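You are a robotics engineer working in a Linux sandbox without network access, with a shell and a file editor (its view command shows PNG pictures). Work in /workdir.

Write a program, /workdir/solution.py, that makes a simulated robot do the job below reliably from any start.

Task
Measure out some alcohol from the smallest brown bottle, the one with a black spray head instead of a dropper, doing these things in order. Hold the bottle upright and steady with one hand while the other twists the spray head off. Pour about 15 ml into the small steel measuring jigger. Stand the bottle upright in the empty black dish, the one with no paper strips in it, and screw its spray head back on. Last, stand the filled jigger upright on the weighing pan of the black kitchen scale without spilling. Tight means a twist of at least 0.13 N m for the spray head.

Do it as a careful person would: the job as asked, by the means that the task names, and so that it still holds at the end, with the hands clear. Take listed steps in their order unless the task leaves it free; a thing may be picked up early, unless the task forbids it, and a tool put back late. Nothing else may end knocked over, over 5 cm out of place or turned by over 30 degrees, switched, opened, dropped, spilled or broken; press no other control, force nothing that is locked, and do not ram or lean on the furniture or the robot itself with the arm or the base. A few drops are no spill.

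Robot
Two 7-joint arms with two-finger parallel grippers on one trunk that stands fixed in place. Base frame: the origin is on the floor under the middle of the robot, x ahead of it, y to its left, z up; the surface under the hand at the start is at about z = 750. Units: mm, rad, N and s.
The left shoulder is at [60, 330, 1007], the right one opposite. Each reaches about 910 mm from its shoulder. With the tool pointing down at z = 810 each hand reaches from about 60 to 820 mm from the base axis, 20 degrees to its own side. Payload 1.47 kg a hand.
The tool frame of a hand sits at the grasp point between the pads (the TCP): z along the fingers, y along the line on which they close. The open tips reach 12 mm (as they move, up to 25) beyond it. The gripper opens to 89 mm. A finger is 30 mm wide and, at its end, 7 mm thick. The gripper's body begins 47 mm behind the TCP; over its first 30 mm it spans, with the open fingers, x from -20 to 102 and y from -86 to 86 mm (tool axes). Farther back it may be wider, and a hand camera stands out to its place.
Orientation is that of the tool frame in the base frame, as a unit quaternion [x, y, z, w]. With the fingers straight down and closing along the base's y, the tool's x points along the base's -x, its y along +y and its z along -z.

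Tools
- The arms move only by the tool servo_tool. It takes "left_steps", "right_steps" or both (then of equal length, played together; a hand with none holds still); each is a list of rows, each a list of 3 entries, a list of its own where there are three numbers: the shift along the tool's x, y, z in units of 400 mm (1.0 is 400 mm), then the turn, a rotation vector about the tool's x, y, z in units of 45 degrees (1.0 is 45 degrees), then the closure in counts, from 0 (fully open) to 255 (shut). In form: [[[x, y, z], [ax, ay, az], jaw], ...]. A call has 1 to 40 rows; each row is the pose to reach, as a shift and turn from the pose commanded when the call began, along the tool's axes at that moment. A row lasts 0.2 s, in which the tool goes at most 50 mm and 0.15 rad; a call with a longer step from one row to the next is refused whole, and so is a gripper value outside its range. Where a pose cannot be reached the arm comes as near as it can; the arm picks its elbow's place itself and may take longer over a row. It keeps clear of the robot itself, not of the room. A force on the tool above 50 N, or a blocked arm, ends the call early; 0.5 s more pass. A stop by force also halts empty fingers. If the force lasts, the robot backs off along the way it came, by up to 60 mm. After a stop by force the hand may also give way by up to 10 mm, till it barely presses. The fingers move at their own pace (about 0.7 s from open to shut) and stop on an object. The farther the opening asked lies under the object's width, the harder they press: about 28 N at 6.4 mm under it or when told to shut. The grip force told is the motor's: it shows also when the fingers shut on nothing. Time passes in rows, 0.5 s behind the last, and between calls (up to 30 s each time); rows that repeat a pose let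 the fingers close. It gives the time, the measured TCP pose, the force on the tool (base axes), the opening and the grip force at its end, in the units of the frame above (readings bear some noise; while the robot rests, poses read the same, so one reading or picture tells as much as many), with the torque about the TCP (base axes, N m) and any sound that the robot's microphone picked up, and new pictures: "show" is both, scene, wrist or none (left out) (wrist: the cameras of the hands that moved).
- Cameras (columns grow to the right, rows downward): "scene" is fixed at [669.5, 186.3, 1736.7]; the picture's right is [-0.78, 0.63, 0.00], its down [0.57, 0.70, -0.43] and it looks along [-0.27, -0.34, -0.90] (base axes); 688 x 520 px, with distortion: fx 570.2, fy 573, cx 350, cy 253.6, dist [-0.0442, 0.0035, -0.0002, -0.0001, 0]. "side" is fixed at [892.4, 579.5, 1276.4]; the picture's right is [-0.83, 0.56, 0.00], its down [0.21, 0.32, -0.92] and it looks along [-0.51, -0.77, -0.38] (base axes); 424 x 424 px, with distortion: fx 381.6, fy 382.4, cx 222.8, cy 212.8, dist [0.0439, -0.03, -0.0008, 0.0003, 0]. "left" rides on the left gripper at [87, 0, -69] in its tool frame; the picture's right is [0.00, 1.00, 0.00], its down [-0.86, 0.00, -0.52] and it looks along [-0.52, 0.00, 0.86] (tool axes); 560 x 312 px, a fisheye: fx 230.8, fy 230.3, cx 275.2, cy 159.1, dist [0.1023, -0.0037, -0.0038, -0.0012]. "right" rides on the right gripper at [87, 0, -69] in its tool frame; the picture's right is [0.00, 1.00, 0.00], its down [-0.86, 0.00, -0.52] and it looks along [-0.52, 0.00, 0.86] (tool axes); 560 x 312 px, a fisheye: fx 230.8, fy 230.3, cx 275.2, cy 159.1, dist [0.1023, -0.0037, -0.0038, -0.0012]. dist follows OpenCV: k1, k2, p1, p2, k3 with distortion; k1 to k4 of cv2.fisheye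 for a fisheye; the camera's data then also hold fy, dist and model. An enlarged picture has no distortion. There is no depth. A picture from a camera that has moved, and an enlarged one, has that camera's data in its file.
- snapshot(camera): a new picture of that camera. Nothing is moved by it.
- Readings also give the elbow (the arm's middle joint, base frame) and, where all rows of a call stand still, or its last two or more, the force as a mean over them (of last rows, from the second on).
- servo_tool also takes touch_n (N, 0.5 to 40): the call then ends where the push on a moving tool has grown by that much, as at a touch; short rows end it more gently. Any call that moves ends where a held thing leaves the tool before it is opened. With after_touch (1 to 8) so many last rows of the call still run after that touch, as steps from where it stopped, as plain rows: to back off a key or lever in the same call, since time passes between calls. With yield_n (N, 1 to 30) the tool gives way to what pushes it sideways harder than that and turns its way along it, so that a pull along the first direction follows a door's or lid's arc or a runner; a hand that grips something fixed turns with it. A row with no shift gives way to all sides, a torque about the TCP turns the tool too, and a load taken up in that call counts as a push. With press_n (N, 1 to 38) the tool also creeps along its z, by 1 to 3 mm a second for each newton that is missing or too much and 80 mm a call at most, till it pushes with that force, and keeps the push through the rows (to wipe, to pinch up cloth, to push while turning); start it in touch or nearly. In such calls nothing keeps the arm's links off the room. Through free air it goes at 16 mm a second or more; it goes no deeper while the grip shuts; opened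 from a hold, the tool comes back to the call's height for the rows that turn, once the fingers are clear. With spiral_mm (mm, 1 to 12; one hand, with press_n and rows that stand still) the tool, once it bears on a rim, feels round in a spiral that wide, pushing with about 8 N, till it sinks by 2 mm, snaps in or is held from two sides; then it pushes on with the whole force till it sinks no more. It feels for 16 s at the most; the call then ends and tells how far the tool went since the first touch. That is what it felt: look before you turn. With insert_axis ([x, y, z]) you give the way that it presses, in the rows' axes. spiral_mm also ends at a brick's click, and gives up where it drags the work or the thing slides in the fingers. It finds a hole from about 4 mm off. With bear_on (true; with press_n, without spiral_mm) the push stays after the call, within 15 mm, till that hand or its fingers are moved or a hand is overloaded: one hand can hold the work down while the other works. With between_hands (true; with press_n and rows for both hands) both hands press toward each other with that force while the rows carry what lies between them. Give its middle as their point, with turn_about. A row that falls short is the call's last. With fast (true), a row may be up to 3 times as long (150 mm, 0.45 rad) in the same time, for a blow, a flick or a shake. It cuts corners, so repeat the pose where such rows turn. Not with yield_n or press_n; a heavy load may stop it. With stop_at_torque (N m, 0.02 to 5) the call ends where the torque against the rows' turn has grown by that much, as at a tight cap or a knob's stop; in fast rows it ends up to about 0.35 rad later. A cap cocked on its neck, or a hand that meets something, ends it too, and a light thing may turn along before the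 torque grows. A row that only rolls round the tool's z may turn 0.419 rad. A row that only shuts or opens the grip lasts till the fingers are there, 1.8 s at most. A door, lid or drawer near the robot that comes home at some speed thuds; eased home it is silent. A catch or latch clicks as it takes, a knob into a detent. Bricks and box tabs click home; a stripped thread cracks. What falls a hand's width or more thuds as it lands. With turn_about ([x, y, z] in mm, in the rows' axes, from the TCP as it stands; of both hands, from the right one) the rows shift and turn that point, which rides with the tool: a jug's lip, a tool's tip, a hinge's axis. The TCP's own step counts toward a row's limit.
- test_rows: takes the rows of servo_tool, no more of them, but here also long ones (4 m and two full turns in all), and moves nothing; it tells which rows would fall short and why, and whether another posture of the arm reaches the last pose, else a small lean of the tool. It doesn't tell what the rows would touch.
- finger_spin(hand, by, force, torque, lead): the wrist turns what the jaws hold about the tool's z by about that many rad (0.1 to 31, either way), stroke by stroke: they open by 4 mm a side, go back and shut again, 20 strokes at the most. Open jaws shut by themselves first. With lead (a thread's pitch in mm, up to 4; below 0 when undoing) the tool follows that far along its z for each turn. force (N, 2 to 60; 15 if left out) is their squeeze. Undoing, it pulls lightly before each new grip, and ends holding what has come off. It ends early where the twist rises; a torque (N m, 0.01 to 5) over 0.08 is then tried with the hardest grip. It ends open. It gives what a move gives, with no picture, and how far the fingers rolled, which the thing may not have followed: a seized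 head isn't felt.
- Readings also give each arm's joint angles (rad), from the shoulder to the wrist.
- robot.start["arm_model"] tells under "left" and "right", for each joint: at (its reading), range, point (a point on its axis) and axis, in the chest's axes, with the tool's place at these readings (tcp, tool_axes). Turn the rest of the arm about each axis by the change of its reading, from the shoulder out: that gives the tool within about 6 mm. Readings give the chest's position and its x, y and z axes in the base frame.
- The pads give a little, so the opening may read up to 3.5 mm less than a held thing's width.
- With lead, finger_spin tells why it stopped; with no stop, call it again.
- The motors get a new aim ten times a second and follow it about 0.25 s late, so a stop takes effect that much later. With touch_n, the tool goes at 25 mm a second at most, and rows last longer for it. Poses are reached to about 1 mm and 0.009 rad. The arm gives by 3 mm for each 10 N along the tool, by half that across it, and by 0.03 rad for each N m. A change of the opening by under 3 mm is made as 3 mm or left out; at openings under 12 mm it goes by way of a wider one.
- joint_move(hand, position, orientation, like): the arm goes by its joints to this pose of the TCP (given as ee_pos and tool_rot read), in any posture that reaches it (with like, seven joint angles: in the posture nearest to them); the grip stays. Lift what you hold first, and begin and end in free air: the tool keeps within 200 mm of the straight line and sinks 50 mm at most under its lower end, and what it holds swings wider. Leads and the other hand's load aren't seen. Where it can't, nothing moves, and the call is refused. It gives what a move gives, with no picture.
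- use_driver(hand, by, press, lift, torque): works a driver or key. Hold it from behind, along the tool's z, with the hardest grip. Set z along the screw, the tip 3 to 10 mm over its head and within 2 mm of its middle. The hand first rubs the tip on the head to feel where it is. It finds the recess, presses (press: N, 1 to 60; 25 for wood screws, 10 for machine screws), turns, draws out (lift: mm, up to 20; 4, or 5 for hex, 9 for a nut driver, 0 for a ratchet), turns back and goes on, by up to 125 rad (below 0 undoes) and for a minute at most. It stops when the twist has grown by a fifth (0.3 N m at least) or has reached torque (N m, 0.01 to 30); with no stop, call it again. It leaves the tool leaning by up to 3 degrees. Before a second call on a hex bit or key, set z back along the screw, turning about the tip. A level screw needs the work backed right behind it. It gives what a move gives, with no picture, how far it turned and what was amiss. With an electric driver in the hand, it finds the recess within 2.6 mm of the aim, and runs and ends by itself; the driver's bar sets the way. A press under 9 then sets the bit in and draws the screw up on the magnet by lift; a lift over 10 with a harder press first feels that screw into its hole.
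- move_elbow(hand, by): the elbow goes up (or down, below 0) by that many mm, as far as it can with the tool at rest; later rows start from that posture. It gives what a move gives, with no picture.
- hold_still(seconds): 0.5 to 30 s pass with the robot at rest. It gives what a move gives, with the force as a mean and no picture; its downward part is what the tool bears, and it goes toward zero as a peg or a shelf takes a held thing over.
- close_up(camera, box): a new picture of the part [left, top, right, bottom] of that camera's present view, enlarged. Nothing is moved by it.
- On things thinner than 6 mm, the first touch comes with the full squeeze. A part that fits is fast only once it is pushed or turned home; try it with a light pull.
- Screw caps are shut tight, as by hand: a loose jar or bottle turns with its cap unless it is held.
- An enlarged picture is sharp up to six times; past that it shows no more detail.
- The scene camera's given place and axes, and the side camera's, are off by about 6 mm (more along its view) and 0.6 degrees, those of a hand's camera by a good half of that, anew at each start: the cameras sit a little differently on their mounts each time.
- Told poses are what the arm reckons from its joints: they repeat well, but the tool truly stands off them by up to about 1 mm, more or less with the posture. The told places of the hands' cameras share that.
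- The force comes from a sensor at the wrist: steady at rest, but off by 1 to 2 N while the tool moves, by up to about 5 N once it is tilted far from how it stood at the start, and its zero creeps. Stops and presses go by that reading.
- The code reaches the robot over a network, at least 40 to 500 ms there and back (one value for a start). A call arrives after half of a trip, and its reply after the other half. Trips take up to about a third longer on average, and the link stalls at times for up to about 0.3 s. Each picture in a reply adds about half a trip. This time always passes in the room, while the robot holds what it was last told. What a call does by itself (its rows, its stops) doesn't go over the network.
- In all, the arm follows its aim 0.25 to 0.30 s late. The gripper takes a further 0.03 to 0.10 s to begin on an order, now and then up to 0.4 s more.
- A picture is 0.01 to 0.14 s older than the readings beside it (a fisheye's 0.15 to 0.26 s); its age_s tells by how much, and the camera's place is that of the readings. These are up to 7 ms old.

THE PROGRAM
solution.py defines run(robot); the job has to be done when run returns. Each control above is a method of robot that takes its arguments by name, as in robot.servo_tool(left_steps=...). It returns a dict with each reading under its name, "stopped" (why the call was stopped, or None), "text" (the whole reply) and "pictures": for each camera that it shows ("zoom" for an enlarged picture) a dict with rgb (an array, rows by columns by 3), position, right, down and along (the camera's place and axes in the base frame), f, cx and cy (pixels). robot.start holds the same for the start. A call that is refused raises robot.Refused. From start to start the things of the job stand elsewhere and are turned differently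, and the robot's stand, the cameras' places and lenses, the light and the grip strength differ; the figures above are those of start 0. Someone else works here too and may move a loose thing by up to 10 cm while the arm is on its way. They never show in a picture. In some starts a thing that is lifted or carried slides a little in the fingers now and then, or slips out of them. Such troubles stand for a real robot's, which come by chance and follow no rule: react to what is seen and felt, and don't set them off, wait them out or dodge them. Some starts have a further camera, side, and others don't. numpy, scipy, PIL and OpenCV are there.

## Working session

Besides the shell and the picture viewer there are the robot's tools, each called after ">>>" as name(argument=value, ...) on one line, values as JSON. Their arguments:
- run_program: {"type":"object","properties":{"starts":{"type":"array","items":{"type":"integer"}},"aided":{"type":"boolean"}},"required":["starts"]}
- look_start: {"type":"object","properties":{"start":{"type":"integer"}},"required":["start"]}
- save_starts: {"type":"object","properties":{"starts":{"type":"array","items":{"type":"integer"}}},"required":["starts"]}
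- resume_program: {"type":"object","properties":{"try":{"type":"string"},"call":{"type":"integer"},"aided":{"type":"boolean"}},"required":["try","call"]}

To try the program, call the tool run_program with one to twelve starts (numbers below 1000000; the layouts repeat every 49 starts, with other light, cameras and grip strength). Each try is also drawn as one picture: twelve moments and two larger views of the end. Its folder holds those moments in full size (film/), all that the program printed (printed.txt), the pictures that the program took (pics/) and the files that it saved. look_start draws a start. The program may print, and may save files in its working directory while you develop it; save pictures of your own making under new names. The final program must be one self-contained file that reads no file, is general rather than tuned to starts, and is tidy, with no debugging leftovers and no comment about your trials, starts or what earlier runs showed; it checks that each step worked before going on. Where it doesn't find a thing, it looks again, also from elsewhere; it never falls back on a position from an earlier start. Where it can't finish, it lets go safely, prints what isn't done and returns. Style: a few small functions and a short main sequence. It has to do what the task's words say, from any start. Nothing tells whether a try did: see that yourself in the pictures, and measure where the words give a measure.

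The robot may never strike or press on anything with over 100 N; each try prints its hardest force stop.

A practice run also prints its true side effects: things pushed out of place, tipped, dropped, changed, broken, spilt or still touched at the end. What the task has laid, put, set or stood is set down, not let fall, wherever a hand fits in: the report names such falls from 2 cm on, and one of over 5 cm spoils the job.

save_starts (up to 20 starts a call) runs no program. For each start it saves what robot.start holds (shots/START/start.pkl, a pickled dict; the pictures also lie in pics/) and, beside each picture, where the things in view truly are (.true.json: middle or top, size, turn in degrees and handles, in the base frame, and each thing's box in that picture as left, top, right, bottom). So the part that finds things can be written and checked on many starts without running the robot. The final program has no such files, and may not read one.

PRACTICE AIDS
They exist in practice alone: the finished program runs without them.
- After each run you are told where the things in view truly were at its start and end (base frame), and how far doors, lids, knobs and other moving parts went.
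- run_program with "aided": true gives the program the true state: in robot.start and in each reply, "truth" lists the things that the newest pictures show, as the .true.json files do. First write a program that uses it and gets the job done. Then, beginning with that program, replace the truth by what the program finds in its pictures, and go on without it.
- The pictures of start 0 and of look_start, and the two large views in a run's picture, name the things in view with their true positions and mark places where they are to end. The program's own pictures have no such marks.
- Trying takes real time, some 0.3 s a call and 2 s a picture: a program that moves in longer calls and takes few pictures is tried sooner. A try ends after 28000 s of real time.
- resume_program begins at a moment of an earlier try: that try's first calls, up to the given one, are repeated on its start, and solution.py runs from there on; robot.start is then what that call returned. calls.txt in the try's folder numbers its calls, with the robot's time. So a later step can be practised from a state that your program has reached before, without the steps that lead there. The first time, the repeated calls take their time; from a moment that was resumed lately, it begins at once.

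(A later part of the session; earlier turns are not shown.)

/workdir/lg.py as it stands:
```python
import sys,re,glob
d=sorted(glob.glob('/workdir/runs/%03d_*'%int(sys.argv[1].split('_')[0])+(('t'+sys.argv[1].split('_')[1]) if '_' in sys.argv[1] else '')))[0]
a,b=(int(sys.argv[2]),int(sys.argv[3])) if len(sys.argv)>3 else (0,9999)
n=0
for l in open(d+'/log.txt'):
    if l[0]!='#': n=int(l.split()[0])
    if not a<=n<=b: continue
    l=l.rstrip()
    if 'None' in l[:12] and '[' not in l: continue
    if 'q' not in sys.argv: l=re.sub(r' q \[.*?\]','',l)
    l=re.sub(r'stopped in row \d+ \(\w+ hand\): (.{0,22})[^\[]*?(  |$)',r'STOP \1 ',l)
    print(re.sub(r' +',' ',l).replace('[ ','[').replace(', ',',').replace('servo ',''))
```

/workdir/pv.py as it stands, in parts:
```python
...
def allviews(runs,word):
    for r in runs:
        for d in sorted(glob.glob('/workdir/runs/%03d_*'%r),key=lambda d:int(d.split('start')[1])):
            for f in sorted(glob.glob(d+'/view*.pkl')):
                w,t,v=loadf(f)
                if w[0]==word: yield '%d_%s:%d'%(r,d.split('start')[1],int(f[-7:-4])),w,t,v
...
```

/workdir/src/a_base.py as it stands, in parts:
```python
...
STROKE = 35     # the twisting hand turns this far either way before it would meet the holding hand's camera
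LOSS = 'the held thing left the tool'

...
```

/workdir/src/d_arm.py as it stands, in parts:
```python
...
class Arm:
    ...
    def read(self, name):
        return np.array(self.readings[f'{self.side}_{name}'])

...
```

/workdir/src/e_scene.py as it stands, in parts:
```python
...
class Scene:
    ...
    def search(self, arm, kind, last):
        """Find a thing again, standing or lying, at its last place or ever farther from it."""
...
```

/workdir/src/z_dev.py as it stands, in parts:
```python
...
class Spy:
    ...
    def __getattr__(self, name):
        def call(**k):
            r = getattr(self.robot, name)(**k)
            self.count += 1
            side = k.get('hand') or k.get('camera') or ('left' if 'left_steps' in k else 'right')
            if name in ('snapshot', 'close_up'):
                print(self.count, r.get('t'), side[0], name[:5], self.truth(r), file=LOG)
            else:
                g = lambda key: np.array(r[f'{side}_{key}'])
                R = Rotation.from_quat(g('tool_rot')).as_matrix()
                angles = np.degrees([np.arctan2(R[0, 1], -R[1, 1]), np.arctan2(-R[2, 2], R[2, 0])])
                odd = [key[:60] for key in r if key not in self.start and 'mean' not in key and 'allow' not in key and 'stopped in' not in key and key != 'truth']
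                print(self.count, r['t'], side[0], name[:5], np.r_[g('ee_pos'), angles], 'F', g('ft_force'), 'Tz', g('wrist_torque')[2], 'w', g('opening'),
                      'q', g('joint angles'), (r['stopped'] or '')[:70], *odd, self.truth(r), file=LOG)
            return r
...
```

>>> run_program(starts=[7,9,11,12,13,8,17,18,19,20], aided=true)

```text
start 7: the program ran to its end; ended at 589 s after 283 calls; force stops 0; side effects: none; picture: runs/044_start7/film.png
truly, at the start (base frame, mm): spray bottle middle [725.0, -94.0, 790.0], turned -50.0 degrees; jigger middle [746.0, -11.0, 793.0], turned 56.0 degrees; empty dish middle [406.0, -218.0, 765.0], turned -76.0 degrees; kitchen scale pan top [388.0, 180.0, 768.0], turned -90.0 degrees; kitchen scale middle [370.0, 180.0, 759.0], turned -90.0 degrees; kitchen scale tare button middle [284.0, 125.0, 769.0], slid to -0.0 (shut 0.0, open 2.0); record card middle [598.0, 164.0, 751.0], turned -88.0 degrees
truly, at the end (base frame, mm): spray bottle middle [406.0, -219.0, 795.0], turned -83.0 degrees; jigger middle [387.0, 181.0, 811.0], turned -29.0 degrees; empty dish middle [406.0, -218.0, 765.0], turned -76.0 degrees; kitchen scale pan top [388.0, 180.0, 768.0], turned -90.0 degrees; spray button middle [406.0, -219.0, 859.0], slid to -0.0 (shut 0.0, open 4.0); used glove middle [591.0, 448.0, 764.0]; spray head middle [406.0, -219.0, 806.0], turned 10.0 degrees; scent menu middle [620.0, 447.0, 751.0], turned -88.0 degrees; metal sheet middle [629.0, -438.0, 751.0], turned -93.0 degrees; ink pad middle [560.0, 725.0, 758.0], turned -90.0 degrees; metal sheet middle [633.0, 374.0, 750.0], turned -89.0 degrees; paper straw middle [611.0, 329.0, 756.0], turned 177.0 degrees
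truly, parts that move: kitchen scale tare button slides from 0 (shut) to 2 (open) mm: -0 at the start, -0 to -0 on the way, -0 at the end; spray button slides from 0 (shut) to 4 (open) mm: -0 at the start, -0 to -0 on the way, -0 at the end

start 9: the program ran to its end; ended at 420 s after 207 calls; force stops 0; side effects: none; picture: runs/044_start9/film.png
truly, at the start (base frame, mm): spray bottle middle [725.0, -144.0, 790.0], turned -50.0 degrees; jigger middle [706.0, 121.0, 793.0], turned 142.0 degrees; empty dish middle [321.0, -231.0, 765.0], turned 114.0 degrees; kitchen scale pan top [388.0, 130.0, 768.0], turned -90.0 degrees; kitchen scale middle [370.0, 130.0, 759.0], turned -90.0 degrees; kitchen scale tare button middle [284.0, 75.0, 769.0], slid to -0.0 (shut 0.0, open 2.0); record card middle [598.0, 114.0, 751.0], turned -88.0 degrees; paper straw middle [611.0, 279.0, 756.0], turned 177.0 degrees
truly, at the end (base frame, mm): spray bottle middle [322.0, -231.0, 795.0], turned -60.0 degrees; jigger middle [385.0, 130.0, 811.0], turned 105.0 degrees; empty dish middle [321.0, -231.0, 765.0], turned 114.0 degrees; kitchen scale pan top [388.0, 130.0, 768.0], turned -90.0 degrees; spray button middle [322.0, -231.0, 859.0], slid to -0.0 (shut 0.0, open 4.0); spray head middle [322.0, -231.0, 806.0], turned 0.0 degrees; ink pad middle [560.0, 675.0, 758.0], turned -90.0 degrees; used glove middle [591.0, 398.0, 764.0]; metal sheet middle [629.0, -488.0, 751.0], turned -93.0 degrees; rubber stamp middle [495.0, 785.0, 789.0], turned -90.0 degrees; scent menu middle [620.0, 397.0, 751.0], turned -88.0 degrees; candle jar middle [689.0, -401.0, 798.0], turned -20.0 degrees
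truly, parts that move: kitchen scale tare button slides from 0 (shut) to 2 (open) mm: -0 at the start, -0 to -0 on the way, -0 at the end; spray button slides from 0 (shut) to 4 (open) mm: -0 at the start, -0 to -0 on the way, -0 at the end

start 11: the program ran to its end; ended at 387 s after 211 calls; force stops 0; side effects: none; picture: runs/044_start11/film.png
truly, at the start (base frame, mm): spray bottle middle [725.0, -94.0, 790.0], turned -50.0 degrees; jigger middle [723.0, 147.0, 793.0], turned -90.0 degrees; empty dish middle [279.0, -245.0, 765.0], turned 168.0 degrees; kitchen scale pan top [388.0, 180.0, 768.0], turned -90.0 degrees; kitchen scale middle [370.0, 180.0, 759.0], turned -90.0 degrees; kitchen scale tare button middle [284.0, 125.0, 769.0], slid to -0.0 (shut 0.0, open 2.0); record card middle [598.0, 164.0, 751.0], turned -88.0 degrees; paper straw middle [611.0, 329.0, 756.0], turned 177.0 degrees; instruction card middle [635.0, 313.0, 752.0], turned -90.0 degrees; spray button middle [725.0, -94.0, 854.0], slid to -0.0 (shut 0.0, open 4.0); scent menu middle [640.0, 320.0, 751.0], turned -91.0 degrees; spray head middle [725.0, -94.0, 801.0], turned -50.0 degrees; metal sheet middle [633.0, 374.0, 750.0], turned -89.0 degrees; candle jar middle [689.0, -351.0, 798.0], turned -20.0 degrees; paper straw middle [695.0, 66.0, 754.0], turned -92.0 degrees; used glove middle [591.0, 448.0, 764.0]
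truly, at the end (base frame, mm): spray bottle middle [280.0, -246.0, 795.0], turned -123.0 degrees; jigger middle [385.0, 181.0, 811.0], turned -121.0 degrees; empty dish middle [279.0, -245.0, 765.0], turned 168.0 degrees; kitchen scale pan top [388.0, 180.0, 768.0], turned -90.0 degrees; spray button middle [280.0, -246.0, 859.0], slid to -0.0 (shut 0.0, open 4.0); used glove middle [591.0, 448.0, 764.0]; spray head middle [280.0, -246.0, 806.0], turned -136.0 degrees; scent menu middle [620.0, 447.0, 751.0], turned -88.0 degrees; ink pad middle [560.0, 725.0, 758.0], turned -90.0 degrees; metal sheet middle [629.0, -438.0, 751.0], turned -93.0 degrees; metal sheet middle [633.0, 374.0, 750.0], turned -89.0 degrees; paper straw middle [611.0, 329.0, 756.0], turned 177.0 degrees
truly, parts that move: kitchen scale tare button slides from 0 (shut) to 2 (open) mm: -0 at the start, -0 to -0 on the way, -0 at the end; spray button slides from 0 (shut) to 4 (open) mm: -0 at the start, -0 to -0 on the way, -0 at the end

start 12: the program ran to its end; ended at 412 s after 237 calls; force stops 0; side effects: none; picture: runs/044_start12/film.png
truly, at the start (base frame, mm): spray bottle middle [725.0, -94.0, 790.0], turned -50.0 degrees; jigger middle [723.0, 147.0, 793.0], turned -90.0 degrees; empty dish middle [274.0, -96.0, 765.0], turned 161.0 degrees; kitchen scale pan top [388.0, 180.0, 768.0], turned -90.0 degrees; spray button middle [725.0, -94.0, 854.0], slid to -0.0 (shut 0.0, open 4.0); kitchen scale tare button middle [284.0, 125.0, 769.0], slid to -0.0 (shut 0.0, open 2.0); kitchen scale middle [370.0, 180.0, 759.0], turned -90.0 degrees; spray head middle [725.0, -94.0, 801.0], turned -50.0 degrees; candle jar middle [689.0, -351.0,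 798.0], turned -20.0 degrees; scent strip middle [733.0, -249.0, 783.0], turned -120.0 degrees
truly, at the end (base frame, mm): spray bottle middle [278.0, -97.0, 795.0], turned -122.0 degrees; jigger middle [501.0, -52.0, 793.0], turned -140.0 degrees; empty dish middle [274.0, -96.0, 765.0], turned 161.0 degrees; kitchen scale pan top [388.0, 180.0, 768.0], turned -90.0 degrees; used glove middle [591.0, 448.0, 764.0]; scent menu middle [620.0, 447.0, 751.0], turned -88.0 degrees; ink pad middle [560.0, 725.0, 758.0], turned -90.0 degrees; metal sheet middle [629.0, -438.0, 751.0], turned -93.0 degrees; metal sheet middle [633.0, 374.0, 750.0], turned -89.0 degrees; paper straw middle [611.0, 329.0, 756.0], turned 177.0 degrees
truly, parts that move: spray button slides from 0 (shut) to 4 (open) mm: -0 at the start, -0 to -0 on the way, -0 at the end; kitchen scale tare button slides from 0 (shut) to 2 (open) mm: -0 at the start, -0 to -0 on the way, -0 at the end
Not done: screwing the spray head on; standing 15 ml on the scale (the right hand could not go where it should).

start 13: the program ran to its end; ended at 391 s after 208 calls; force stops 0; side effects: none; picture: runs/044_start13/film.png
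truly, at the start (base frame, mm): spray bottle middle [725.0, -144.0, 790.0], turned -50.0 degrees; jigger middle [720.0, 130.0, 793.0], turned -117.0 degrees; empty dish middle [318.0, -256.0, 765.0], turned -110.0 degrees; kitchen scale pan top [388.0, 130.0, 768.0], turned -90.0 degrees; kitchen scale middle [370.0, 130.0, 759.0], turned -90.0 degrees; kitchen scale tare button middle [284.0, 75.0, 769.0], slid to -0.0 (shut 0.0, open 2.0); record card middle [598.0, 114.0, 751.0], turned -88.0 degrees
truly, at the end (base frame, mm): spray bottle middle [321.0, -255.0, 795.0], turned -133.0 degrees; jigger middle [384.0, 129.0, 811.0], turned -69.0 degrees; empty dish middle [318.0, -256.0, 765.0], turned -110.0 degrees; kitchen scale pan top [388.0, 130.0, 768.0], turned -90.0 degrees; spray button middle [321.0, -255.0, 859.0], slid to -0.0 (shut 0.0, open 4.0); spray head middle [321.0, -255.0, 806.0], turned -73.0 degrees; ink pad middle [560.0, 675.0, 758.0], turned -90.0 degrees; used glove middle [591.0, 398.0, 764.0]; metal sheet middle [629.0, -488.0, 751.0], turned -93.0 degrees; rubber stamp middle [495.0, 785.0, 789.0], turned -90.0 degrees; scent menu middle [620.0, 397.0, 751.0], turned -88.0 degrees; candle jar middle [689.0, -401.0, 798.0], turned -20.0 degrees
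truly, parts that move: kitchen scale tare button slides from 0 (shut) to 2 (open) mm: -0 at the start, -0 to -0 on the way, -0 at the end; spray button slides from 0 (shut) to 4 (open) mm: -0 at the start, -0 to -0 on the way, -0 at the end

start 8: the program ran to its end; ended at 407 s after 197 calls; force stops 0; side effects: none; picture: runs/044_start8/film.png
truly, at the start (base frame, mm): spray bottle middle [725.0, -144.0, 790.0], turned -50.0 degrees; jigger middle [780.0, -57.0, 793.0], turned 102.0 degrees; empty dish middle [331.0, -86.0, 765.0], turned -23.0 degrees; kitchen scale pan top [388.0, 130.0, 768.0], turned -90.0 degrees; kitchen scale middle [370.0, 130.0, 759.0], turned -90.0 degrees; kitchen scale tare button middle [284.0, 75.0, 769.0], slid to -0.0 (shut 0.0, open 2.0); record card middle [598.0, 114.0, 751.0], turned -88.0 degrees
truly, at the end (base frame, mm): spray bottle middle [337.0, -88.0, 795.0], turned -85.0 degrees; jigger middle [386.0, 126.0, 811.0], turned 122.0 degrees; empty dish middle [331.0, -86.0, 765.0], turned -23.0 degrees; kitchen scale pan top [388.0, 130.0, 768.0], turned -90.0 degrees; ink pad middle [560.0, 675.0, 758.0], turned -90.0 degrees; used glove middle [591.0, 398.0, 764.0]; metal sheet middle [629.0, -488.0, 751.0], turned -93.0 degrees; rubber stamp middle [495.0, 785.0, 789.0], turned -90.0 degrees; scent menu middle [620.0, 397.0, 751.0], turned -88.0 degrees; candle jar middle [689.0, -401.0, 798.0], turned -20.0 degrees
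truly, parts that move: kitchen scale tare button slides from 0 (shut) to 2 (open) mm: -0 at the start, -0 to -0 on the way, -0 at the end; spray button slides from 0 (shut) to 4 (open) mm: -0 at the start, -0 to -0 on the way, -0 at the end

start 17: the program ran to its end; ended at 578 s after 287 calls; force stops 0; side effects: none; picture: runs/044_start17/film.png
truly, at the start (base frame, mm): spray bottle middle [725.0, -44.0, 790.0], turned -50.0 degrees; jigger middle [720.0, 222.0, 793.0], turned 166.0 degrees; empty dish middle [319.0, -225.0, 765.0], turned -104.0 degrees; kitchen scale pan top [388.0, 230.0, 768.0], turned -90.0 degrees; kitchen scale tare button middle [284.0, 175.0, 769.0], slid to -0.0 (shut 0.0, open 2.0); kitchen scale middle [370.0, 230.0, 759.0], turned -90.0 degrees; record card middle [598.0, 214.0, 751.0], turned -88.0 degrees
truly, at the end (base frame, mm): spray bottle middle [321.0, -226.0, 795.0], turned -110.0 degrees; jigger middle [393.0, 219.0, 811.0], turned -65.0 degrees; empty dish middle [319.0, -225.0, 765.0], turned -104.0 degrees; kitchen scale pan top [388.0, 230.0, 768.0], turned -90.0 degrees; used glove middle [591.0, 498.0, 764.0]; spray button middle [321.0, -226.0, 859.0], slid to -0.0 (shut 0.0, open 4.0); spray head middle [321.0, -226.0, 806.0], turned 76.0 degrees; scent menu middle [620.0, 497.0, 751.0], turned -88.0 degrees; paper straw middle [611.0, 379.0, 756.0], turned 177.0 degrees; metal sheet middle [633.0, 424.0, 750.0], turned -89.0 degrees; metal sheet middle [629.0, -388.0, 751.0], turned -93.0 degrees; kitchen scale middle [370.0, 230.0, 759.0], turned -90.0 degrees; instruction card middle [635.0, 363.0, 752.0], turned -90.0 degrees; scent menu middle [640.0, 370.0, 751.0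], turned -91.0 degrees
truly, parts that move: kitchen scale tare button slides from 0 (shut) to 2 (open) mm: -0 at the start, -0 to -0 on the way, -0 at the end; spray button slides from 0 (shut) to 4 (open) mm: -0 at the start, -0 to -0 on the way, -0 at the end

start 18: the program ran to its end; ended at 400 s after 197 calls; force stops 0; side effects: none; picture: runs/044_start18/film.png
truly, at the start (base frame, mm): spray bottle middle [725.0, -94.0, 790.0], turned -50.0 degrees; jigger middle [723.0, 147.0, 793.0], turned -90.0 degrees; empty dish middle [365.0, -169.0, 765.0], turned 89.0 degrees; kitchen scale pan top [388.0, 180.0, 768.0], turned -90.0 degrees; kitchen scale middle [370.0, 180.0, 759.0], turned -90.0 degrees; kitchen scale tare button middle [284.0, 125.0, 769.0], slid to -0.0 (shut 0.0, open 2.0); record card middle [598.0, 164.0, 751.0], turned -88.0 degrees
truly, at the end (base frame, mm): spray bottle middle [362.0, -170.0, 795.0], turned -127.0 degrees; jigger middle [388.0, 181.0, 811.0], turned -112.0 degrees; empty dish middle [365.0, -169.0, 765.0], turned 89.0 degrees; kitchen scale pan top [388.0, 180.0, 768.0], turned -90.0 degrees; used glove middle [591.0, 448.0, 764.0]; scent menu middle [620.0, 447.0, 751.0], turned -88.0 degrees; ink pad middle [560.0, 725.0, 758.0], turned -90.0 degrees; metal sheet middle [629.0, -438.0, 751.0], turned -93.0 degrees; spray button middle [362.0, -170.0, 859.0], slid to -0.0 (shut 0.0, open 4.0); spray head middle [362.0, -170.0, 806.0], turned -67.0 degrees; metal sheet middle [633.0, 374.0, 750.0], turned -89.0 degrees; paper straw middle [611.0, 329.0, 756.0], turned 177.0 degrees
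truly, parts that move: kitchen scale tare button slides from 0 (shut) to 2 (open) mm: -0 at the start, -0 to -0 on the way, -0 at the end; spray button slides from 0 (shut) to 4 (open) mm: -0 at the start, -0 to -0 on the way, -0 at the end

start 19: the program ran to its end; ended at 452 s after 239 calls; force stops 0; side effects: none; picture: runs/044_start19/film.png
truly, at the start (base frame, mm): spray bottle middle [725.0, -44.0, 790.0], turned -50.0 degrees; jigger middle [755.0, 65.0, 793.0], turned -2.0 degrees; empty dish middle [253.0, -188.0, 765.0], turned -37.0 degrees; kitchen scale pan top [388.0, 230.0, 768.0], turned -90.0 degrees; kitchen scale tare button middle [284.0, 175.0, 769.0], slid to -0.0 (shut 0.0, open 2.0); kitchen scale middle [370.0, 230.0, 759.0], turned -90.0 degrees; record card middle [598.0, 214.0, 751.0], turned -88.0 degrees
truly, at the end (base frame, mm): spray bottle middle [242.0, -190.0, 795.0], turned -135.0 degrees; jigger middle [500.0, -51.0, 793.0], turned -17.0 degrees; empty dish middle [253.0, -188.0, 765.0], turned -37.0 degrees; kitchen scale pan top [388.0, 230.0, 768.0], turned -90.0 degrees; spray head middle [312.0, -180.0, 777.0], turned -21.0 degrees; spray button middle [362.0, -175.0, 759.0], slid to -0.0 (shut 0.0, open 4.0); kitchen scale tare button middle [284.0, 175.0, 769.0], slid to -0.0 (shut 0.0, open 2.0); kitchen scale middle [370.0, 230.0, 759.0], turned -90.0 degrees; metal sheet middle [629.0, -388.0, 751.0], turned -93.0 degrees
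truly, parts that move: kitchen scale tare button slides from 0 (shut) to 2 (open) mm: -0 at the start, -0 to -0 on the way, -0 at the end; spray button slides from 0 (shut) to 4 (open) mm: -0 at the start, -0 to -0 on the way, -0 at the end
Not done: screwing the spray head on; standing 15 ml on the scale (the left hand could not go where it should).

start 20: the program ran to its end; ended at 465 s after 202 calls; force stops 0; side effects: none; picture: runs/044_start20/film.png
truly, at the start (base frame, mm): spray bottle middle [725.0, -194.0, 790.0], turned -50.0 degrees; jigger middle [714.0, 67.0, 793.0], turned 3.0 degrees; empty dish middle [406.0, -265.0, 765.0], turned -145.0 degrees; kitchen scale pan top [388.0, 80.0, 768.0], turned -90.0 degrees; kitchen scale middle [370.0, 80.0, 759.0], turned -90.0 degrees; kitchen scale tare button middle [284.0, 25.0, 769.0], slid to -0.0 (shut 0.0, open 2.0); record card middle [598.0, 64.0, 751.0], turned -88.0 degrees; paper straw middle [611.0, 229.0, 756.0], turned 177.0 degrees; instruction card middle [635.0, 213.0, 752.0], turned -90.0 degrees; scent menu middle [640.0, 220.0, 751.0], turned -91.0 degrees
truly, at the end (base frame, mm): spray bottle middle [408.0, -264.0, 795.0], turned -96.0 degrees; jigger middle [395.0, 70.0, 811.0], turned -44.0 degrees; empty dish middle [406.0, -265.0, 765.0], turned -145.0 degrees; kitchen scale pan top [388.0, 80.0, 768.0], turned -90.0 degrees; spray button middle [408.0, -264.0, 859.0], slid to -0.0 (shut 0.0, open 4.0); spray head middle [408.0, -264.0, 806.0], turned -33.0 degrees; ink pad middle [560.0, 625.0, 758.0], turned -90.0 degrees; rubber stamp middle [495.0, 735.0, 789.0], turned -90.0 degrees; metal sheet middle [629.0, -538.0, 751.0],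 turned -93.0 degrees; used glove middle [591.0, 348.0, 764.0]; candle jar middle [689.0, -451.0, 798.0], turned -20.0 degrees; dial middle [520.0, 825.0, 798.0], turned to 0.0 degrees (shut 0.0, open 355.0); scent menu middle [620.0, 347.0, 751.0], turned -88.0 degrees
truly, parts that move: kitchen scale tare button slides from 0 (shut) to 2 (open) mm: -0 at the start, -0 to -0 on the way, -0 at the end; spray button slides from 0 (shut) to 4 (open) mm: -0 at the start, -0 to -0 on the way, -0 at the end; dial turns from 0 (shut) to 355 (open) degrees: 0 at the start, 0 to 0 on the way, 0 at the end
```

```bash
cd /workdir && cat > ev.py <<'EOF'
"""events of a run: python ev.py 44 ; also sheets the displays to v/d.png"""
import sys,re,glob,cv2,numpy as np
ims=[]
for d in sorted(glob.glob('/workdir/runs/%03d_*'%int(sys.argv[1])),key=lambda d:int(d.split('start')[1])):
    L=open(d+'/log.txt').read().splitlines(); ev=[]; n=0; pours=[]; turned=''
    for l in L:
        if l[0]!='#':
            n=l.split()[0]
            if 'held thing left' in l: ev.append(f'{n}:LOSS')
            if 'heard' in l: ev.append(f'{n}:heard')
            if 'stopped in' in l and re.search('50 N|block|short',l): ev.append(f'{n}:'+l.split('stopped in')[1][:50])
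        elif l.startswith('# pour'): pours.append(l.split()[2:])
        elif l.startswith('# turned'): turned=l.split()[2]
        elif l.startswith('# slid'):
            z=float(l.split(']')[0].split()[-1]); ev.append(f'slid({l.split()[2]},{z})')
        elif l.startswith(('# final','# FAILED')): ev.append(l[2:].split('|')[0])
        elif l.startswith('# rough') and int(n)>24: ev.append(f'{n}:search '+l.split('(')[0].split('|')[0][8:].strip())
    print(d.split('start')[1],'|',' '.join(ev),'| pour',pours[-1][0] if pours else '',[round(float(p[1]),1) for p in pours[-4:]],'turned',turned)
    im=cv2.imread(d+'/display.png')
    if im is not None:
        im=cv2.resize(im,(250,250),interpolation=cv2.INTER_AREA); cv2.putText(im,d.split('start')[1],(4,20),0,0.7,(255,255,0),2); ims.append(im)
if ims:
    ims+=[ims[0]*0]*(-len(ims)%6); cv2.imwrite('/workdir/v/d.png',np.vstack([np.hstack(ims[i:i+6]) for i in range(0,len(ims),6)]))
EOF
python ev.py 44
```

```text
7 | 41:LOSS 48:search fallen bottle 48:search bottle 103:LOSS 103:heard slid(0.90,-2.3) 176:search fallen head 186:LOSS 186:heard 193:search fallen head final 14.55 | pour 86.00 [4.8, 5.9, 9.8, 12.4] turned 431.95
8 | slid(0.80,-4.7) final 13.83 | pour 84.50 [4.3, 6.8, 9.2, 12.1] turned 364.37
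9 | slid(0.88,-0.3) final 16.40 | pour 86.00 [5.9, 8.2, 9.8, 12.8] turned 362.84
11 | slid(0.91,1.0) final 17.55 | pour 87.50 [6.8, 9.8, 11.8, 14.2] turned 431.54
12 | slid(0.84,1.0) FAILED the right hand could not go where it should | pour 86.00 [8.9, 9.8, 11.1, 13.8] turned 420.31
13 | slid(0.86,0.4) final 14.91 | pour 86.00 [6.2, 8.2, 10.1, 12.8] turned 362.13
17 | 25:LOSS 25:heard 32:search fallen jigger 32:search jigger 124:LOSS 124:heard slid(0.88,0.6) 197:search fallen head final 14.91 | pour 86.00 [5.9, 7.3, 10.1, 12.4] turned 431.76
18 | slid(0.91,-0.7) final 15.28 | pour 86.00 [5.9, 8.6, 9.2, 12.4] turned 362.16
19 | 31:search dish slid(0.88,0.3) 186:search fallen head FAILED the left hand could not go where it should | pour 87.50 [8.6, 9.8, 11.4, 14.2] turned 
20 | slid(0.90,0.3) final 16.02 | pour 86.00 [6.2, 7.9, 10.1, 13.8] turned 363.32
```

View /workdir/v/d.png

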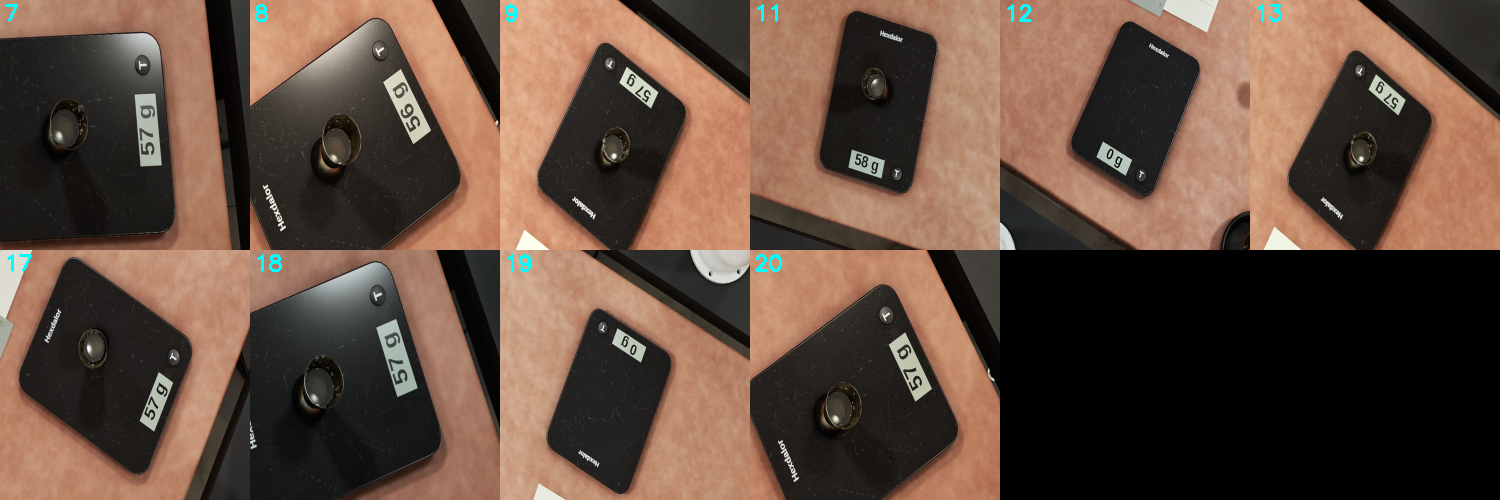

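```bash
cd /workdir && python lg.py 44_12 140 232 | cut -c1-175 | awk 'NR<22 || NR>68'
```

```text
140 228.4 l [278.7 -90.6 797. -137. 14.8] F [-0.6 -1.9 -0.4] Tz -0.16 w 36.0
141 232.2 r joint [441.2 -192.1 1478.3 -161.6 -157.7] F [0.6 -0.2 -0.8] Tz 0.07 w 21.8 head[481,-189,1464,106,55]
142 235.4 r joint [369.5 -285.6 1329.6 -39.9 21.2] F [0.3 -0.3 -0.5] Tz 0.0 w 21.8 head[399,-310,1286,68,16]
143 237.4 r joint [324.6 -215.9 1145.8 -88.1 65.3] F [0. -0.4 -0.1] Tz 0.01 w 21.8 head[341,-233,1071,34,-69]
144 243.0 r joint [273.1 -96.2 997.7 -137.3 90.1] F [0.5 -0.3 -0.2] Tz 0.01 w 21.8 head[273,-96,916,1,-109]
# neck bottle 0.52 [274.7 -86.7 755. 0. ] [273. -96. 755. 0.] | true [272,-97,755,0,-122] v46
146 244.9 r [274.8 -86.6 960.5 -101.8 90.1] F [-0.1 -0.5 -0.1] Tz 0.0 w 21.8 head[274,-87,879,1,-73]
147 250.4 r [274.2 -86.7 916.8 -101.9 90. ] F [0.2 -0.6 0.7] Tz 0.01 w 21.8 STOP the force on the tool head[274,-87,835,1,-73]
148 251.4 r [274.1 -86.6 928.9 -101.9 89.9] F [-0.1 -0.2 0.1] Tz 0.0 w 21.8 head[274,-87,847,1,-73]
149 252.4 r [278.8 -86.6 928.7 -101.9 89.9] F [0.1 -0.4 -0.2] Tz 0.0 w 21.8 head[279,-87,847,1,-73]
150 256.1 r [278.4 -86.9 903.5 -101.9 90.2] F [0.9 0.4 0.7] Tz 0.0 w 21.8 STOP the force on the tool head[278,-87,821,1,-73]
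151 257.2 r [277.6 -86.8 915.6 -101.9 90.2] F [1. 0. 0.] Tz 0.0 w 21.8 head[278,-87,834,1,-73]
152 258.2 r [276.3 -84. 915.6 -101.9 89.9] F [0.4 -0.2 -0.2] Tz 0.0 w 21.8 bottle[273,-97,755,0,-122] head[276,-84,834,1,-73]
153 260.8 r [277.4 -82.7 900.2 -101.9 90.2] F [0.4 -0.2 0.1] Tz 0.01 w 21.8 STOP the force on the tool bottle[272,-97,755,0,-122] head[277,-83,818,1,-73]
154 261.8 r [276.7 -83.1 912.8 -102.3 89.8] F [-0.1 0.2 -0.4] Tz 0.0 w 21.8 head[277,-84,831,1,-74]
155 262.8 r [273.4 -83.7 912. -101.6 90.5] F [0.4 -0.5 -0.3] Tz 0.0 w 21.8 head[273,-83,830,1,-73]
156 265.0 r [272.8 -83. 902. -102.1 90.3] F [0.2 -0.1 0.3] Tz 0.01 w 21.8 STOP the force on the tool head[273,-83,820,1,-73]
157 266.0 r [273. -83.6 913.7 -102.2 89.6] F [0.1 -0.3 -0.4] Tz 0.0 w 21.8 head[273,-84,832,1,-73]
158 267.0 r [271.9 -85.7 915. -102.2 90.4] F [0.3 2.4 0. ] Tz 0.0 w 21.8 head[272,-86,833,1,-73]
159 269.2 r [271.3 -86.5 904.2 -101.8 90.5] F [0.8 1.3 0. ] Tz 0.01 w 21.8 STOP the force on the tool bottle[271,-98,755,0,-122] head[271,-86,822,2,-73]
160 270.3 r [270.4 -87.3 916.2 -101.8 90. ] F [-0.4 1.8 1. ] Tz 0.0 w 21.8 bottle[272,-98,755,0,-122] head[270,-87,834,1,-73]
206 355.9 r [282.4 -93.2 849. -172.1 90. ] F [5.8 -10.4 2.3] Tz 0.09 w 22.1 bottle[274,-94,755,0,-122] head[275,-94,767,0,92]
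# turned 210.15 False
207 358.4 r [284.7 -95.3 848.6 -172.3 89.9] F [0. 0.1 0.3] Tz 0.0 w 32.0 bottle[278,-97,755,0,-122] head[278,-97,767,0,92]
208 361.1 r [280.4 -89.6 850. -101.6 90.4] F [0.2 -0.5 0. ] Tz -0.01 w 32.0 head[278,-97,767,0,98]
209 362.5 r [279.9 -89.4 850. -101.6 90.4] F [-0.4 -0.1 0. ] Tz -0.01 w 22.1
210 366.9 r [282.2 -93. 849.3 -172.2 90.3] F [7. -11.7 2.8] Tz 0.12 w 22.1 bottle[274,-94,755,0,-122] head[274,-94,767,0,28]
# turned 280.36 False
211 369.5 r [284.2 -94.7 849.2 -172.5 90.1] F [0.4 -0.5 -0.3] Tz 0.0 w 32.0 bottle[278,-97,755,0,-122] head[278,-97,767,0,28]
212 372.1 r [280.2 -89.4 849.5 -101.6 90.4] F [0.3 0. 0.1] Tz 0.0 w 32.0 head[278,-97,767,0,35]
213 373.3 r [280. -89.4 849.5 -101.6 90.5] F [-0.8 0.2 0.3] Tz 0.0 w 22.1
214 377.7 r [282.9 -92.6 848.9 -172. 90. ] F [7.1 -10.8 2.2] Tz 0.11 w 22.1 bottle[275,-94,755,0,-122] head[275,-94,766,0,-36]
# turned 350.33 False
215 380.3 r [284.9 -94.8 848.7 -172.3 90. ] F [0.4 -0.1 0.1] Tz 0.0 w 32.0 bottle[278,-97,755,0,-122] head[278,-97,766,0,-36]
216 382.9 r [280.2 -89.3 849.9 -101.4 90.2] F [0.4 -0.4 0.1] Tz 0.0 w 32.0 head[278,-97,766,0,-30]
217 384.1 r [280.1 -89.3 849.9 -101.6 90.2] F [0.2 -0.3 0.1] Tz 0.0 w 22.1
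218 388.5 r [282.5 -93.3 849.2 -172. 90.1] F [7.2 -9.7 2.5] Tz 0.09 w 22.1 bottle[274,-94,755,0,-122] head[274,-94,766,0,-101]
# turned 420.31 False
219 391.1 r [284.4 -95.3 848.9 -172.3 90. ] F [-0.1 0. 0.1] Tz 0.0 w 32.0 bottle[278,-97,755,0,-122] head[278,-97,766,0,-101]
220 393.7 r [279.9 -89. 850.1 -101.4 90.2] F [0.3 -0.2 0.1] Tz 0.0 w 32.0 head[278,-97,766,0,-98]
# FAILED the right hand could not go where it should
221 395.1 r [279.9 -89.1 850.1 -101.6 90.2] F [0.4 -0.3 0.2] Tz 0.0 w 59.8
222 397.5 r [279.3 -89.8 1010.3 -101.4 90.2] F [0.3 -0.3 0.1] Tz 0.0 w 59.8
223 398.7 r [279.3 -89.8 1010.3 -101.4 90.2] F [0.2 -0.1 0. ] Tz -0.01 w 88.7
224 402.1 r joint [400. -520.8 1100.4 39.7 64.9] F [0.3 -0.4 0.3] Tz 0.05 w 88.7
225 403.1 l [284.2 -90.4 797.2 -136.7 14.7] F [-0.7 -2.3 -0.7] Tz -0.18 w 36.0 STOP the force on the tool 
226 404.5 l [284.2 -90.3 797.2 -136.6 14.7] F [-0.7 -2.6 -1. ] Tz -0.18 w 60.5 head[278,-97,766,0,-99]
227 408.1 l [283.5 -89.6 1009.9 -136.8 14.4] F [-0.6 -2.5 -1.2] Tz -0.19 w 60.5
228 409.5 l [283.6 -89.6 1009.9 -136.8 14.4] F [-0.5 -2.5 -1.2] Tz -0.2 w 88.7
229 412.1 l joint [401.9 518.2 1099.2 -40. 64.9] F [-0.9 -1.2 0.6] Tz 0.1 w 88.7
```

```bash
cd /workdir && python lg.py 44_19 | grep -v "level\|# pour" | awk 'NR<28' | cut -c1-200; python lg.py 44_19 150 240 | cut -c1-190
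```

```text
1 4.5 l joint [450.3 189.7 1100. -0. 75.1] F [0.2 0.1 0. ] Tz 0.0 w 88.7
2 8.6 r joint [449.6 -189.9 1100.3 0.1 74.9] F [-0.6 -0.1 0.1] Tz 0.03 w 88.7 head[725,-44,760,0,-50]
# rough scale (0.73 [372. 228. 0.]) (0.45 [780. -336. 12.]) (0.40 [756. -264. 12.]) (0.39 [288. 228. 0.]) (0.38 [228. -252. 36.]) (0.33 [264. -132. 84.]) | true [370,230,750,0,-90] v2
# fine scale 0.61 [368.4 231.6 750. 0. ] | true [370,230,750,0,-90] v3
# rough dish (0.82 [258. -186. 0.]) (0.60 [702. -306. 0.]) (0.34 [714. -354. 0.]) (0.34 [432. 186. 0.]) (0.32 [732. -390. 0.]) | true [253,-188,750,0,-37] v4
# fine dish 0.42 [253.8 -190.2 750. 0. ] | true [253,-188,750,0,-37] v5
# fine dish 0.13 [729. -331.8 750. 0. ] | true [253,-188,750,0,-37] v6
# rough bottle (0.37 [684. -280. 0.]) (0.32 [264. -220. 0.]) | true [725,-44,750,0,-50] v7
# fine bottle 0.18 [656. -304.4 750. 0. ] | true [725,-44,750,0,-50] v8
# fine bottle 0.22 [264. -222. 750. 0.] | true [725,-44,750,0,-50] v9
# rough jigger (0.36 [676. -320. 0.]) (0.36 [280. -160. 0.]) | true [755,65,750,0,-2] v10
# fine jigger 0.33 [662. -310.4 750. 0. ] | true [755,65,750,0,-2] v11
# fine jigger 0.18 [283.2 -165. 750. 0. ] | true [755,65,750,0,-2] v12
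12 19.2 l joint [539.9 189.8 1028.8 0.2 35.1] F [0.1 -0.4 -0.2] Tz 0.03 w 88.7
13 21.7 r joint [539.7 -189.5 1029.8 0.2 34.8] F [0.1 0.3 0.1] Tz 0.04 w 88.7
# rough dish (0.74 [762. -162. 0.]) (0.74 [870. 138. 0.]) (0.54 [708. -318. 0.]) (0.48 [834. 384. 0.]) (0.39 [432. 246. 0.]) (0.39 [432. 186. 0.]) | true [253,-188,750,0,-37] v14
# fine dish 0.18 [723. -345. 750. 0.] | true [253,-188,750,0,-37] v15
# fine dish 0.26 [828.6 364.8 750. 0. ] | true [253,-188,750,0,-37] v16
# rough bottle (0.76 [728. -44. 0.]) (0.45 [704. -284. 0.]) (0.43 [984. -324. 0.]) (0.38 [916. -344. 0.]) (0.36 [828. 352. 0.]) (0.35 [752. 64. 0.]) | true [725,-44,750,0,-50] v17
# fine bottle 0.72 [724. -47.2 750. 0. ] | true [725,-44,750,0,-50] v18
# rough jigger (0.73 [756. 64. 0.]) (0.46 [724. -44. 0.]) (0.40 [816. 396. 0.]) (0.40 [996. 68. 0.]) (0.40 [848. 364. 0.]) (0.40 [988. -80. 0.]) | true [755,65,750,0,-2] v19
# fine jigger 0.92 [753.4 65.4 750. 0. ] | true [755,65,750,0,-2] v20
20 28.8 l joint [640. 149.7 990. -15.1 30.1] F [-0.1 -0.2 -0.4] Tz 0.03 w 88.7
21 31.0 r joint [640.5 -150.5 990.6 15. 30. ] F [0.2 0. 0.5] Tz 0.06 w 88.7
# rough dish (0.81 [870. 138. 0.]) (0.63 [762. -156. 0.]) (0.49 [840. 384. 0.]) (0.44 [690. -312. 0.]) (0.36 [882. 426. 0.]) (0.36 [930. -264. 0.]) | true [253,-188,750,0,-37] v22
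# fine dish 0.21 [816. 402. 750. 0.] | true [253,-188,750,0,-37] v23
# fine dish 0.16 [684. -301.2 750. 0. ] | true [253,-188,750,0,-37] v24
150 None l close bottle[491,-14,834,87,-25]
# level 0.75 [500.2 -51.6 752. ] 55.00 0.81 v60
# pour 87.50 14.19
151 249.6 l [498. -36.9 911.7 -77.2 14.9] F [-1. -0.3 -0.5] Tz 0.16 w 37.2 bottle[500,-46,870,1,-74]
# bring bottle 0.89 [367.3 -57.8 935.3 -130.8 45. ] | true [500,-46,870,1,-74]
152 253.3 l [366.9 -57.4 935.9 -130.9 44.8] F [-0.4 0.2 -0.3] Tz 0.05 w 37.2 bottle[362,-63,886,29,-127]
# fine dish 0.66 [253.2 -187.8 750. 0. ] | true [253,-188,750,0,-37] v61
154 255.9 l [258.4 -182.7 936.5 -130.5 14.9] F [-1. -0.3 0.1] Tz 0.08 w 37.2 bottle[253,-190,895,0,-127]
155 258.3 l [258.4 -182.3 842.7 -131.1 15.3] F [-1. -0.2 -0.1] Tz 0.1 w 37.2 bottle[252,-189,801,0,-128]
156 264.1 l [258.1 -181.9 796.8 -130.6 15. ] F [-1.1 -0.6 0.9] Tz 0.1 w 37.2 STOP the force on the tool bottle[252,-189,755,0,-127]
157 265.5 l [258.1 -181.9 796.8 -130.6 15. ] F [-1.2 -0.4 1. ] Tz 0.1 w 54.1 bottle[252,-189,755,0,-128]
158 266.6 l [258. -181.9 796.8 -130.6 15. ] F [-1.2 -0.4 1. ] Tz 0.11 w 54.1
159 268.2 l [258.1 -181.8 796.8 -130.6 15. ] F [-1.3 0. 1.2] Tz 0.1 w 37.2
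160 271.8 r joint [598. -246.8 1257.6 -46.3 85.6] F [0. 0.3 0.3] Tz 0.03 w 21.6 head[631,-222,1239,87,-49]
161 275.5 r joint [500.2 -290.1 1475.9 22.4 -17. ] F [0.2 0.7 0.3] Tz -0.01 w 21.6 bottle[252,-188,755,0,-128] head[537,-277,1464,107,151]
162 277.5 r joint [347.6 -82.9 1499.7 -21.3 -69.7] F [0.3 0.2 -0.1] Tz 0.07 w 21.6 head[372,-55,1488,116,129]
163 280.0 r joint [300.9 23.2 1207.8 -134. 151.3] F [-0.1 -0.6 3.7] Tz -0.02 w 21.9 the left forearm leant on something,up to 8 N head[322,56,1186,88,152]
164 282.0 r joint [252.7 -188.2 998.1 -130.5 89.7] F [0.2 0.1 0.2] Tz -0.01 w 21.6 the left forearm leant on something,up to 5 N head[261,-178,922,42,-94]
165 None l close head[261,-177,922,42,-94]
# neck bottle 0.64 [262.5 -188.1 755. 0. ] [253.2 -187.8 755. 0. ] | true [252,-188,755,0,-128] v62
166 284.3 r [263.2 -187.3 959.9 -95.9 90.3] F [0.1 -0.2 0.1] Tz -0.01 w 21.6 head[264,-173,884,42,-59]
167 291.0 r [262.4 -188. 900.4 -95.5 89.8] F [0. -0.1 0.3] Tz 0.0 w 21.6 head[263,-175,824,42,-58]
168 295.9 r [263.1 -188.3 865.2 -95.5 89.8] F [-0.1 0. 0.5] Tz 0.0 w 21.6 STOP the force on the tool head[264,-175,789,42,-58]
169 297.2 r [263.1 -188.3 865.2 -95.5 89.8] F [0. -0.2 0.1] Tz -0.01 w 40.0 head[284,-272,785,144,63]
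170 298.6 r [262. -188.5 888.2 -95.5 90.3] F [0.1 -0.3 -0.1] Tz -0.01 w 40.0 head[293,-313,746,90,14]
171 301.5 r [262.3 -188.6 850.7 -95.5 90.3] F [0.3 0.2 0. ] Tz 0.0 w 40.0
172 303.0 r [260. -187.2 851. -95.4 89.9] F [-6.5 2. 2.8] Tz -0.02 w 18.0 bottle[259,-188,755,0,-127]
173 305.1 r [259.8 -187.3 851. -95.5 90. ] F [0.2 0.1 0.4] Tz -0.01 w 45.2 bottle[252,-188,755,0,-128]
174 306.8 r [263.3 -188.6 997.6 -95.3 89.9] F [-0.1 0. 0.2] Tz -0.01 w 45.2
175 308.3 r [263.4 -188.7 997.5 -95.3 89.9] F [0.1 0.1 0.2] Tz -0.01 w 88.7
176 312.5 r joint [400. -519.6 1100.1 39.9 65.2] F [-0.1 -0.2 0.1] Tz 0.02 w 88.7 bottle[252,-189,755,0,-128]
177 314.1 l [258.1 -181.6 796.9 -130.6 15. ] F [-1. -0.2 0.9] Tz 0.09 w 62.1
178 316.2 l [323.6 -116.2 850. -130.6 15. ] F [-1. -0.4 0.9] Tz 0.08 w 62.1
179 317.8 l [324.1 -115.9 850.1 -130.5 14.9] F [-1.1 -0.3 1. ] Tz 0.09 w 88.7
# fine bottle 0.34 [252.4 -188.6 755. 0. ] | true [252,-189,755,0,-128] v63
181 319.9 l [305.2 -138.8 1003. -130.6 15. ] F [-1. -0.3 0.9] Tz 0.09 w 88.7
182 322.0 l joint [399.3 520.8 1099.8 -40.1 64.9] F [-0.2 -0.1 0.1] Tz 0.0 w 88.7
183 329.8 r joint [284.6 -418.2 980.1 -7.1 73.7] F [0.3 0.2 -0.1] Tz 0.01 w 88.7
185 331.5 r joint [300.5 -304.9 980. 35.2 76. ] F [-0.1 -0.5 0. ] Tz 0.03 w 88.7
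# rough fallen head (0.76 [287.2 -290.1 104. ]) (0.65 [187.2 -230.1 100. ]) (0.61 [187.2 -266.1 76. ]) (0.42 [291.2 -186.1 100. ]) | true [293,-313,746,90,14] v64
# fine fallen head 0.63 [285.2 -289.2 750. 103.2] | true [293,-313,746,90,14] v65
# plan raise head [285.2 -289.2 750. 103.2] ((inf left 460.71) (inf right 460.71)) | true [293,-313,746,90,14]
# plan fallen head [285.2 -289.2 750. 103.2] ((inf left 434.20) (0.59 right 95.49)) | true [293,-313,746,90,14]
188 345.1 r joint [288.9 -328.1 1015.1 95.6 49.8] F [-0.4 0.2 0. ] Tz -0.06 w 88.7
# fine fallen head 0.62 [287.2 -288.4 750. 104. ] | true [293,-313,746,90,14] v66
190 349.5 r [290.5 -346.6 878.3 95.4 50.2] F [0. -0.3 0.1] Tz -0.02 w 88.7
# fine fallen head 0.59 [287.2 -288.4 750. 104. ] | true [293,-313,746,90,14] v67
192 353.6 r [290.5 -346.6 877.4 95.4 50.2] F [0. -0.2 0.1] Tz -0.02 w 59.7
193 355.8 r [287.5 -288.6 779.2 96.3 50. ] F [0. -0.3 0.5] Tz -0.02 w 59.7
194 357.5 r [287.5 -288.7 779.4 96.3 50. ] F [0.1 -0.4 0.7] Tz -0.01 w 22.4 head[293,-314,746,90,11]
195 362.1 r [287.5 -288.8 919.3 96.3 50. ] F [0.1 0. -0.2] Tz -0.01 w 22.4 head[292,-314,886,90,11]
# bring fallen head 0.07 [370. -50. 919. 85.4 50. ] | true [292,-314,886,90,11]
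196 365.3 r [370.1 -50.2 918.5 85.5 49.7] F [0.1 -0.1 0.4] Tz 0.0 w 22.4 head[370,-75,885,90,0]
197 366.5 r [370.3 -50.1 919.8 85.5 50.2] F [-0.2 0.3 0.2] Tz -0.02 w 22.4 head[370,-75,886,90,0]
198 368.8 r [369.3 -49.7 823.8 85.5 50.2] F [-0.1 0. 0.3] Tz -0.02 w 22.4 head[369,-75,790,90,0]
199 374.4 r [370.2 -50.2 779.3 85.4 50.2] F [0.1 -0.3 0.8] Tz -0.01 w 22.4 STOP the force on the tool head[370,-75,745,90,0]
200 376.0 r [370.2 -50.2 779.2 85.5 49.9] F [-0.2 -0.1 0.2] Tz -0.02 w 60.0 head[369,-75,746,90,-1]
201 378.1 r [364.5 -107.5 878. 85.1 50.2] F [0. 0.2 0.1] Tz -0.01 w 60.0
202 379.4 r [364.6 -107.5 878. 85.1 50.2] F [-0.1 0.4 -0.1] Tz -0.02 w 88.7
# fine fallen head 0.64 [370. -49.2 750. 89.6] | true [369,-75,746,90,-1] v68
204 383.3 r [366.5 -88.1 1015.5 85.5 49.9] F [-0.4 -0.2 0.2] Tz -0.04 w 88.7
# plan raise head [370. -49.2 750. 89.6] ((0.52 left 90.37) (1.23 right 88.68)) | true [369,-75,746,90,-1]
205 389.7 r joint [399.7 -520. 1099.8 40.3 65. ] F [-0.2 -0.1 0.4] Tz 0.02 w 88.7
206 394.1 l joint [369.5 -39.1 1026.2 90.6 97.9] F [-0.3 0.2 0.2] Tz 0.01 w 88.7
# fine fallen head 0.63 [368.8 -48.4 750. 89.6] | true [369,-75,746,90,-1] v69
208 397.9 l [370.3 -34.2 895.5 90.4 97.9] F [-0.3 0.1 0.1] Tz 0.02 w 88.7
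# fine fallen head 0.57 [369.6 -48. 750. 89.6] | true [369,-75,746,90,-1] v70
210 401.9 l [370.4 -34.3 895.9 90.4 97.9] F [-0.2 0.1 0.1] Tz 0.01 w 44.4
211 404.0 l [369.5 -45.2 776.8 90.4 97.9] F [0. 0.2 0.2] Tz 0.0 w 44.4
212 405.3 l [368.8 -46.4 777. 90.4 98.1] F [-0.3 0.2 0.2] Tz 0.01 w 21.9 head[369,-75,745,90,0]
213 409.9 l [368.9 -45.8 917.1 90.4 98.2] F [-0.3 0.2 -0.2] Tz 0.0 w 21.9 head[369,-74,885,90,0]
# bring head 2.78 [249.5 -180.9 973.1 -29.1 8. ] | true [369,-74,885,90,0]
214 418.1 l [248.7 -180.3 972.1 -29.4 8.3] F [-0.8 -0.5 -0.3] Tz 0.12 w 21.9 head[263,-188,903,0,-170]
215 419.3 l [249.9 -181. 974.1 -29. 7.8] F [-0.8 -0.7 -0.2] Tz 0.14 w 21.9 head[264,-190,905,0,-170]
216 420.6 l [249.8 -181.1 944.7 -29. 7.8] F [-0.8 -0.5 0. ] Tz 0.12 w 21.9 head[264,-189,876,0,-170]
217 425.9 l [249.5 -181.1 903.7 -28.9 8. ] F [-0.6 -0.6 -0.1] Tz 0.1 w 21.9 STOP the force on the tool head[263,-190,835,0,-170]
218 427.1 l [248.9 -181.3 915.3 -29. 8.1] F [-0.8 -0.6 -0.4] Tz 0.12 w 21.9 head[263,-189,846,0,-170]
219 428.2 l [253.1 -180.1 916. -29. 8.1] F [-0.9 -0.5 -0.2] Tz 0.11 w 21.9 head[267,-188,847,0,-170]
220 434.9 l [249.5 -181.6 859.2 -29.1 7.7] F [-0.8 -0.6 -0.1] Tz 0.13 w 21.9 bottle[242,-189,755,0,-133] head[264,-190,790,1,-170]
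221 437.0 l [250. -181.4 850.6 -29.1 8.1] F [-0.4 -0.3 0.8] Tz 0.1 w 21.9 STOP the force on the tool bottle[242,-190,755,0,-134] head[264,-190,782,0,-170]
222 438.6 l [249.7 -180.8 851.7 -29.2 8. ] F [-0.3 -0.5 2.5] Tz 0.11 w 49.6 bottle[237,-195,754,10,-135] head[312,-180,751,110,-22]
223 440.8 l [179.5 -141.4 871.8 -29.1 8.2] F [-0.8 -0.4 0. ] Tz 0.09 w 49.6 left hand out of reach,approached as far as the arm can bottle[242,-190,755,0,-135] head[312,-180,751,110,-21]
# FAILED the left hand could not go where it should
224 442.1 r [400. -520. 1099.8 40.2 64.9] F [0.1 -0.2 0.1] Tz 0.03 w 60.0
225 446.1 r [399.5 -520.4 1009.6 40.2 65. ] F [0. 0.3 0.4] Tz 0.0 w 60.0
226 447.7 r [399.6 -520.4 1009.9 40.1 64.9] F [-0.1 0. 0.7] Tz 0.01 w 88.7
227 448.9 r joint [400.2 -520.4 1099.7 39.8 65.1] F [0.5 0. 0.1] Tz 0.03 w 88.7
228 450.2 l [179.9 -141.7 872.1 -29.1 8.2] F [-0.6 -0.4 -0.2] Tz 0.1 w 60.0
229 451.2 l [180. -141.6 872.1 -29.1 8.2] F [-0.7 -0.5 -0.2] Tz 0.11 w 60.0 left hand out of reach,approached as far as the arm can
```

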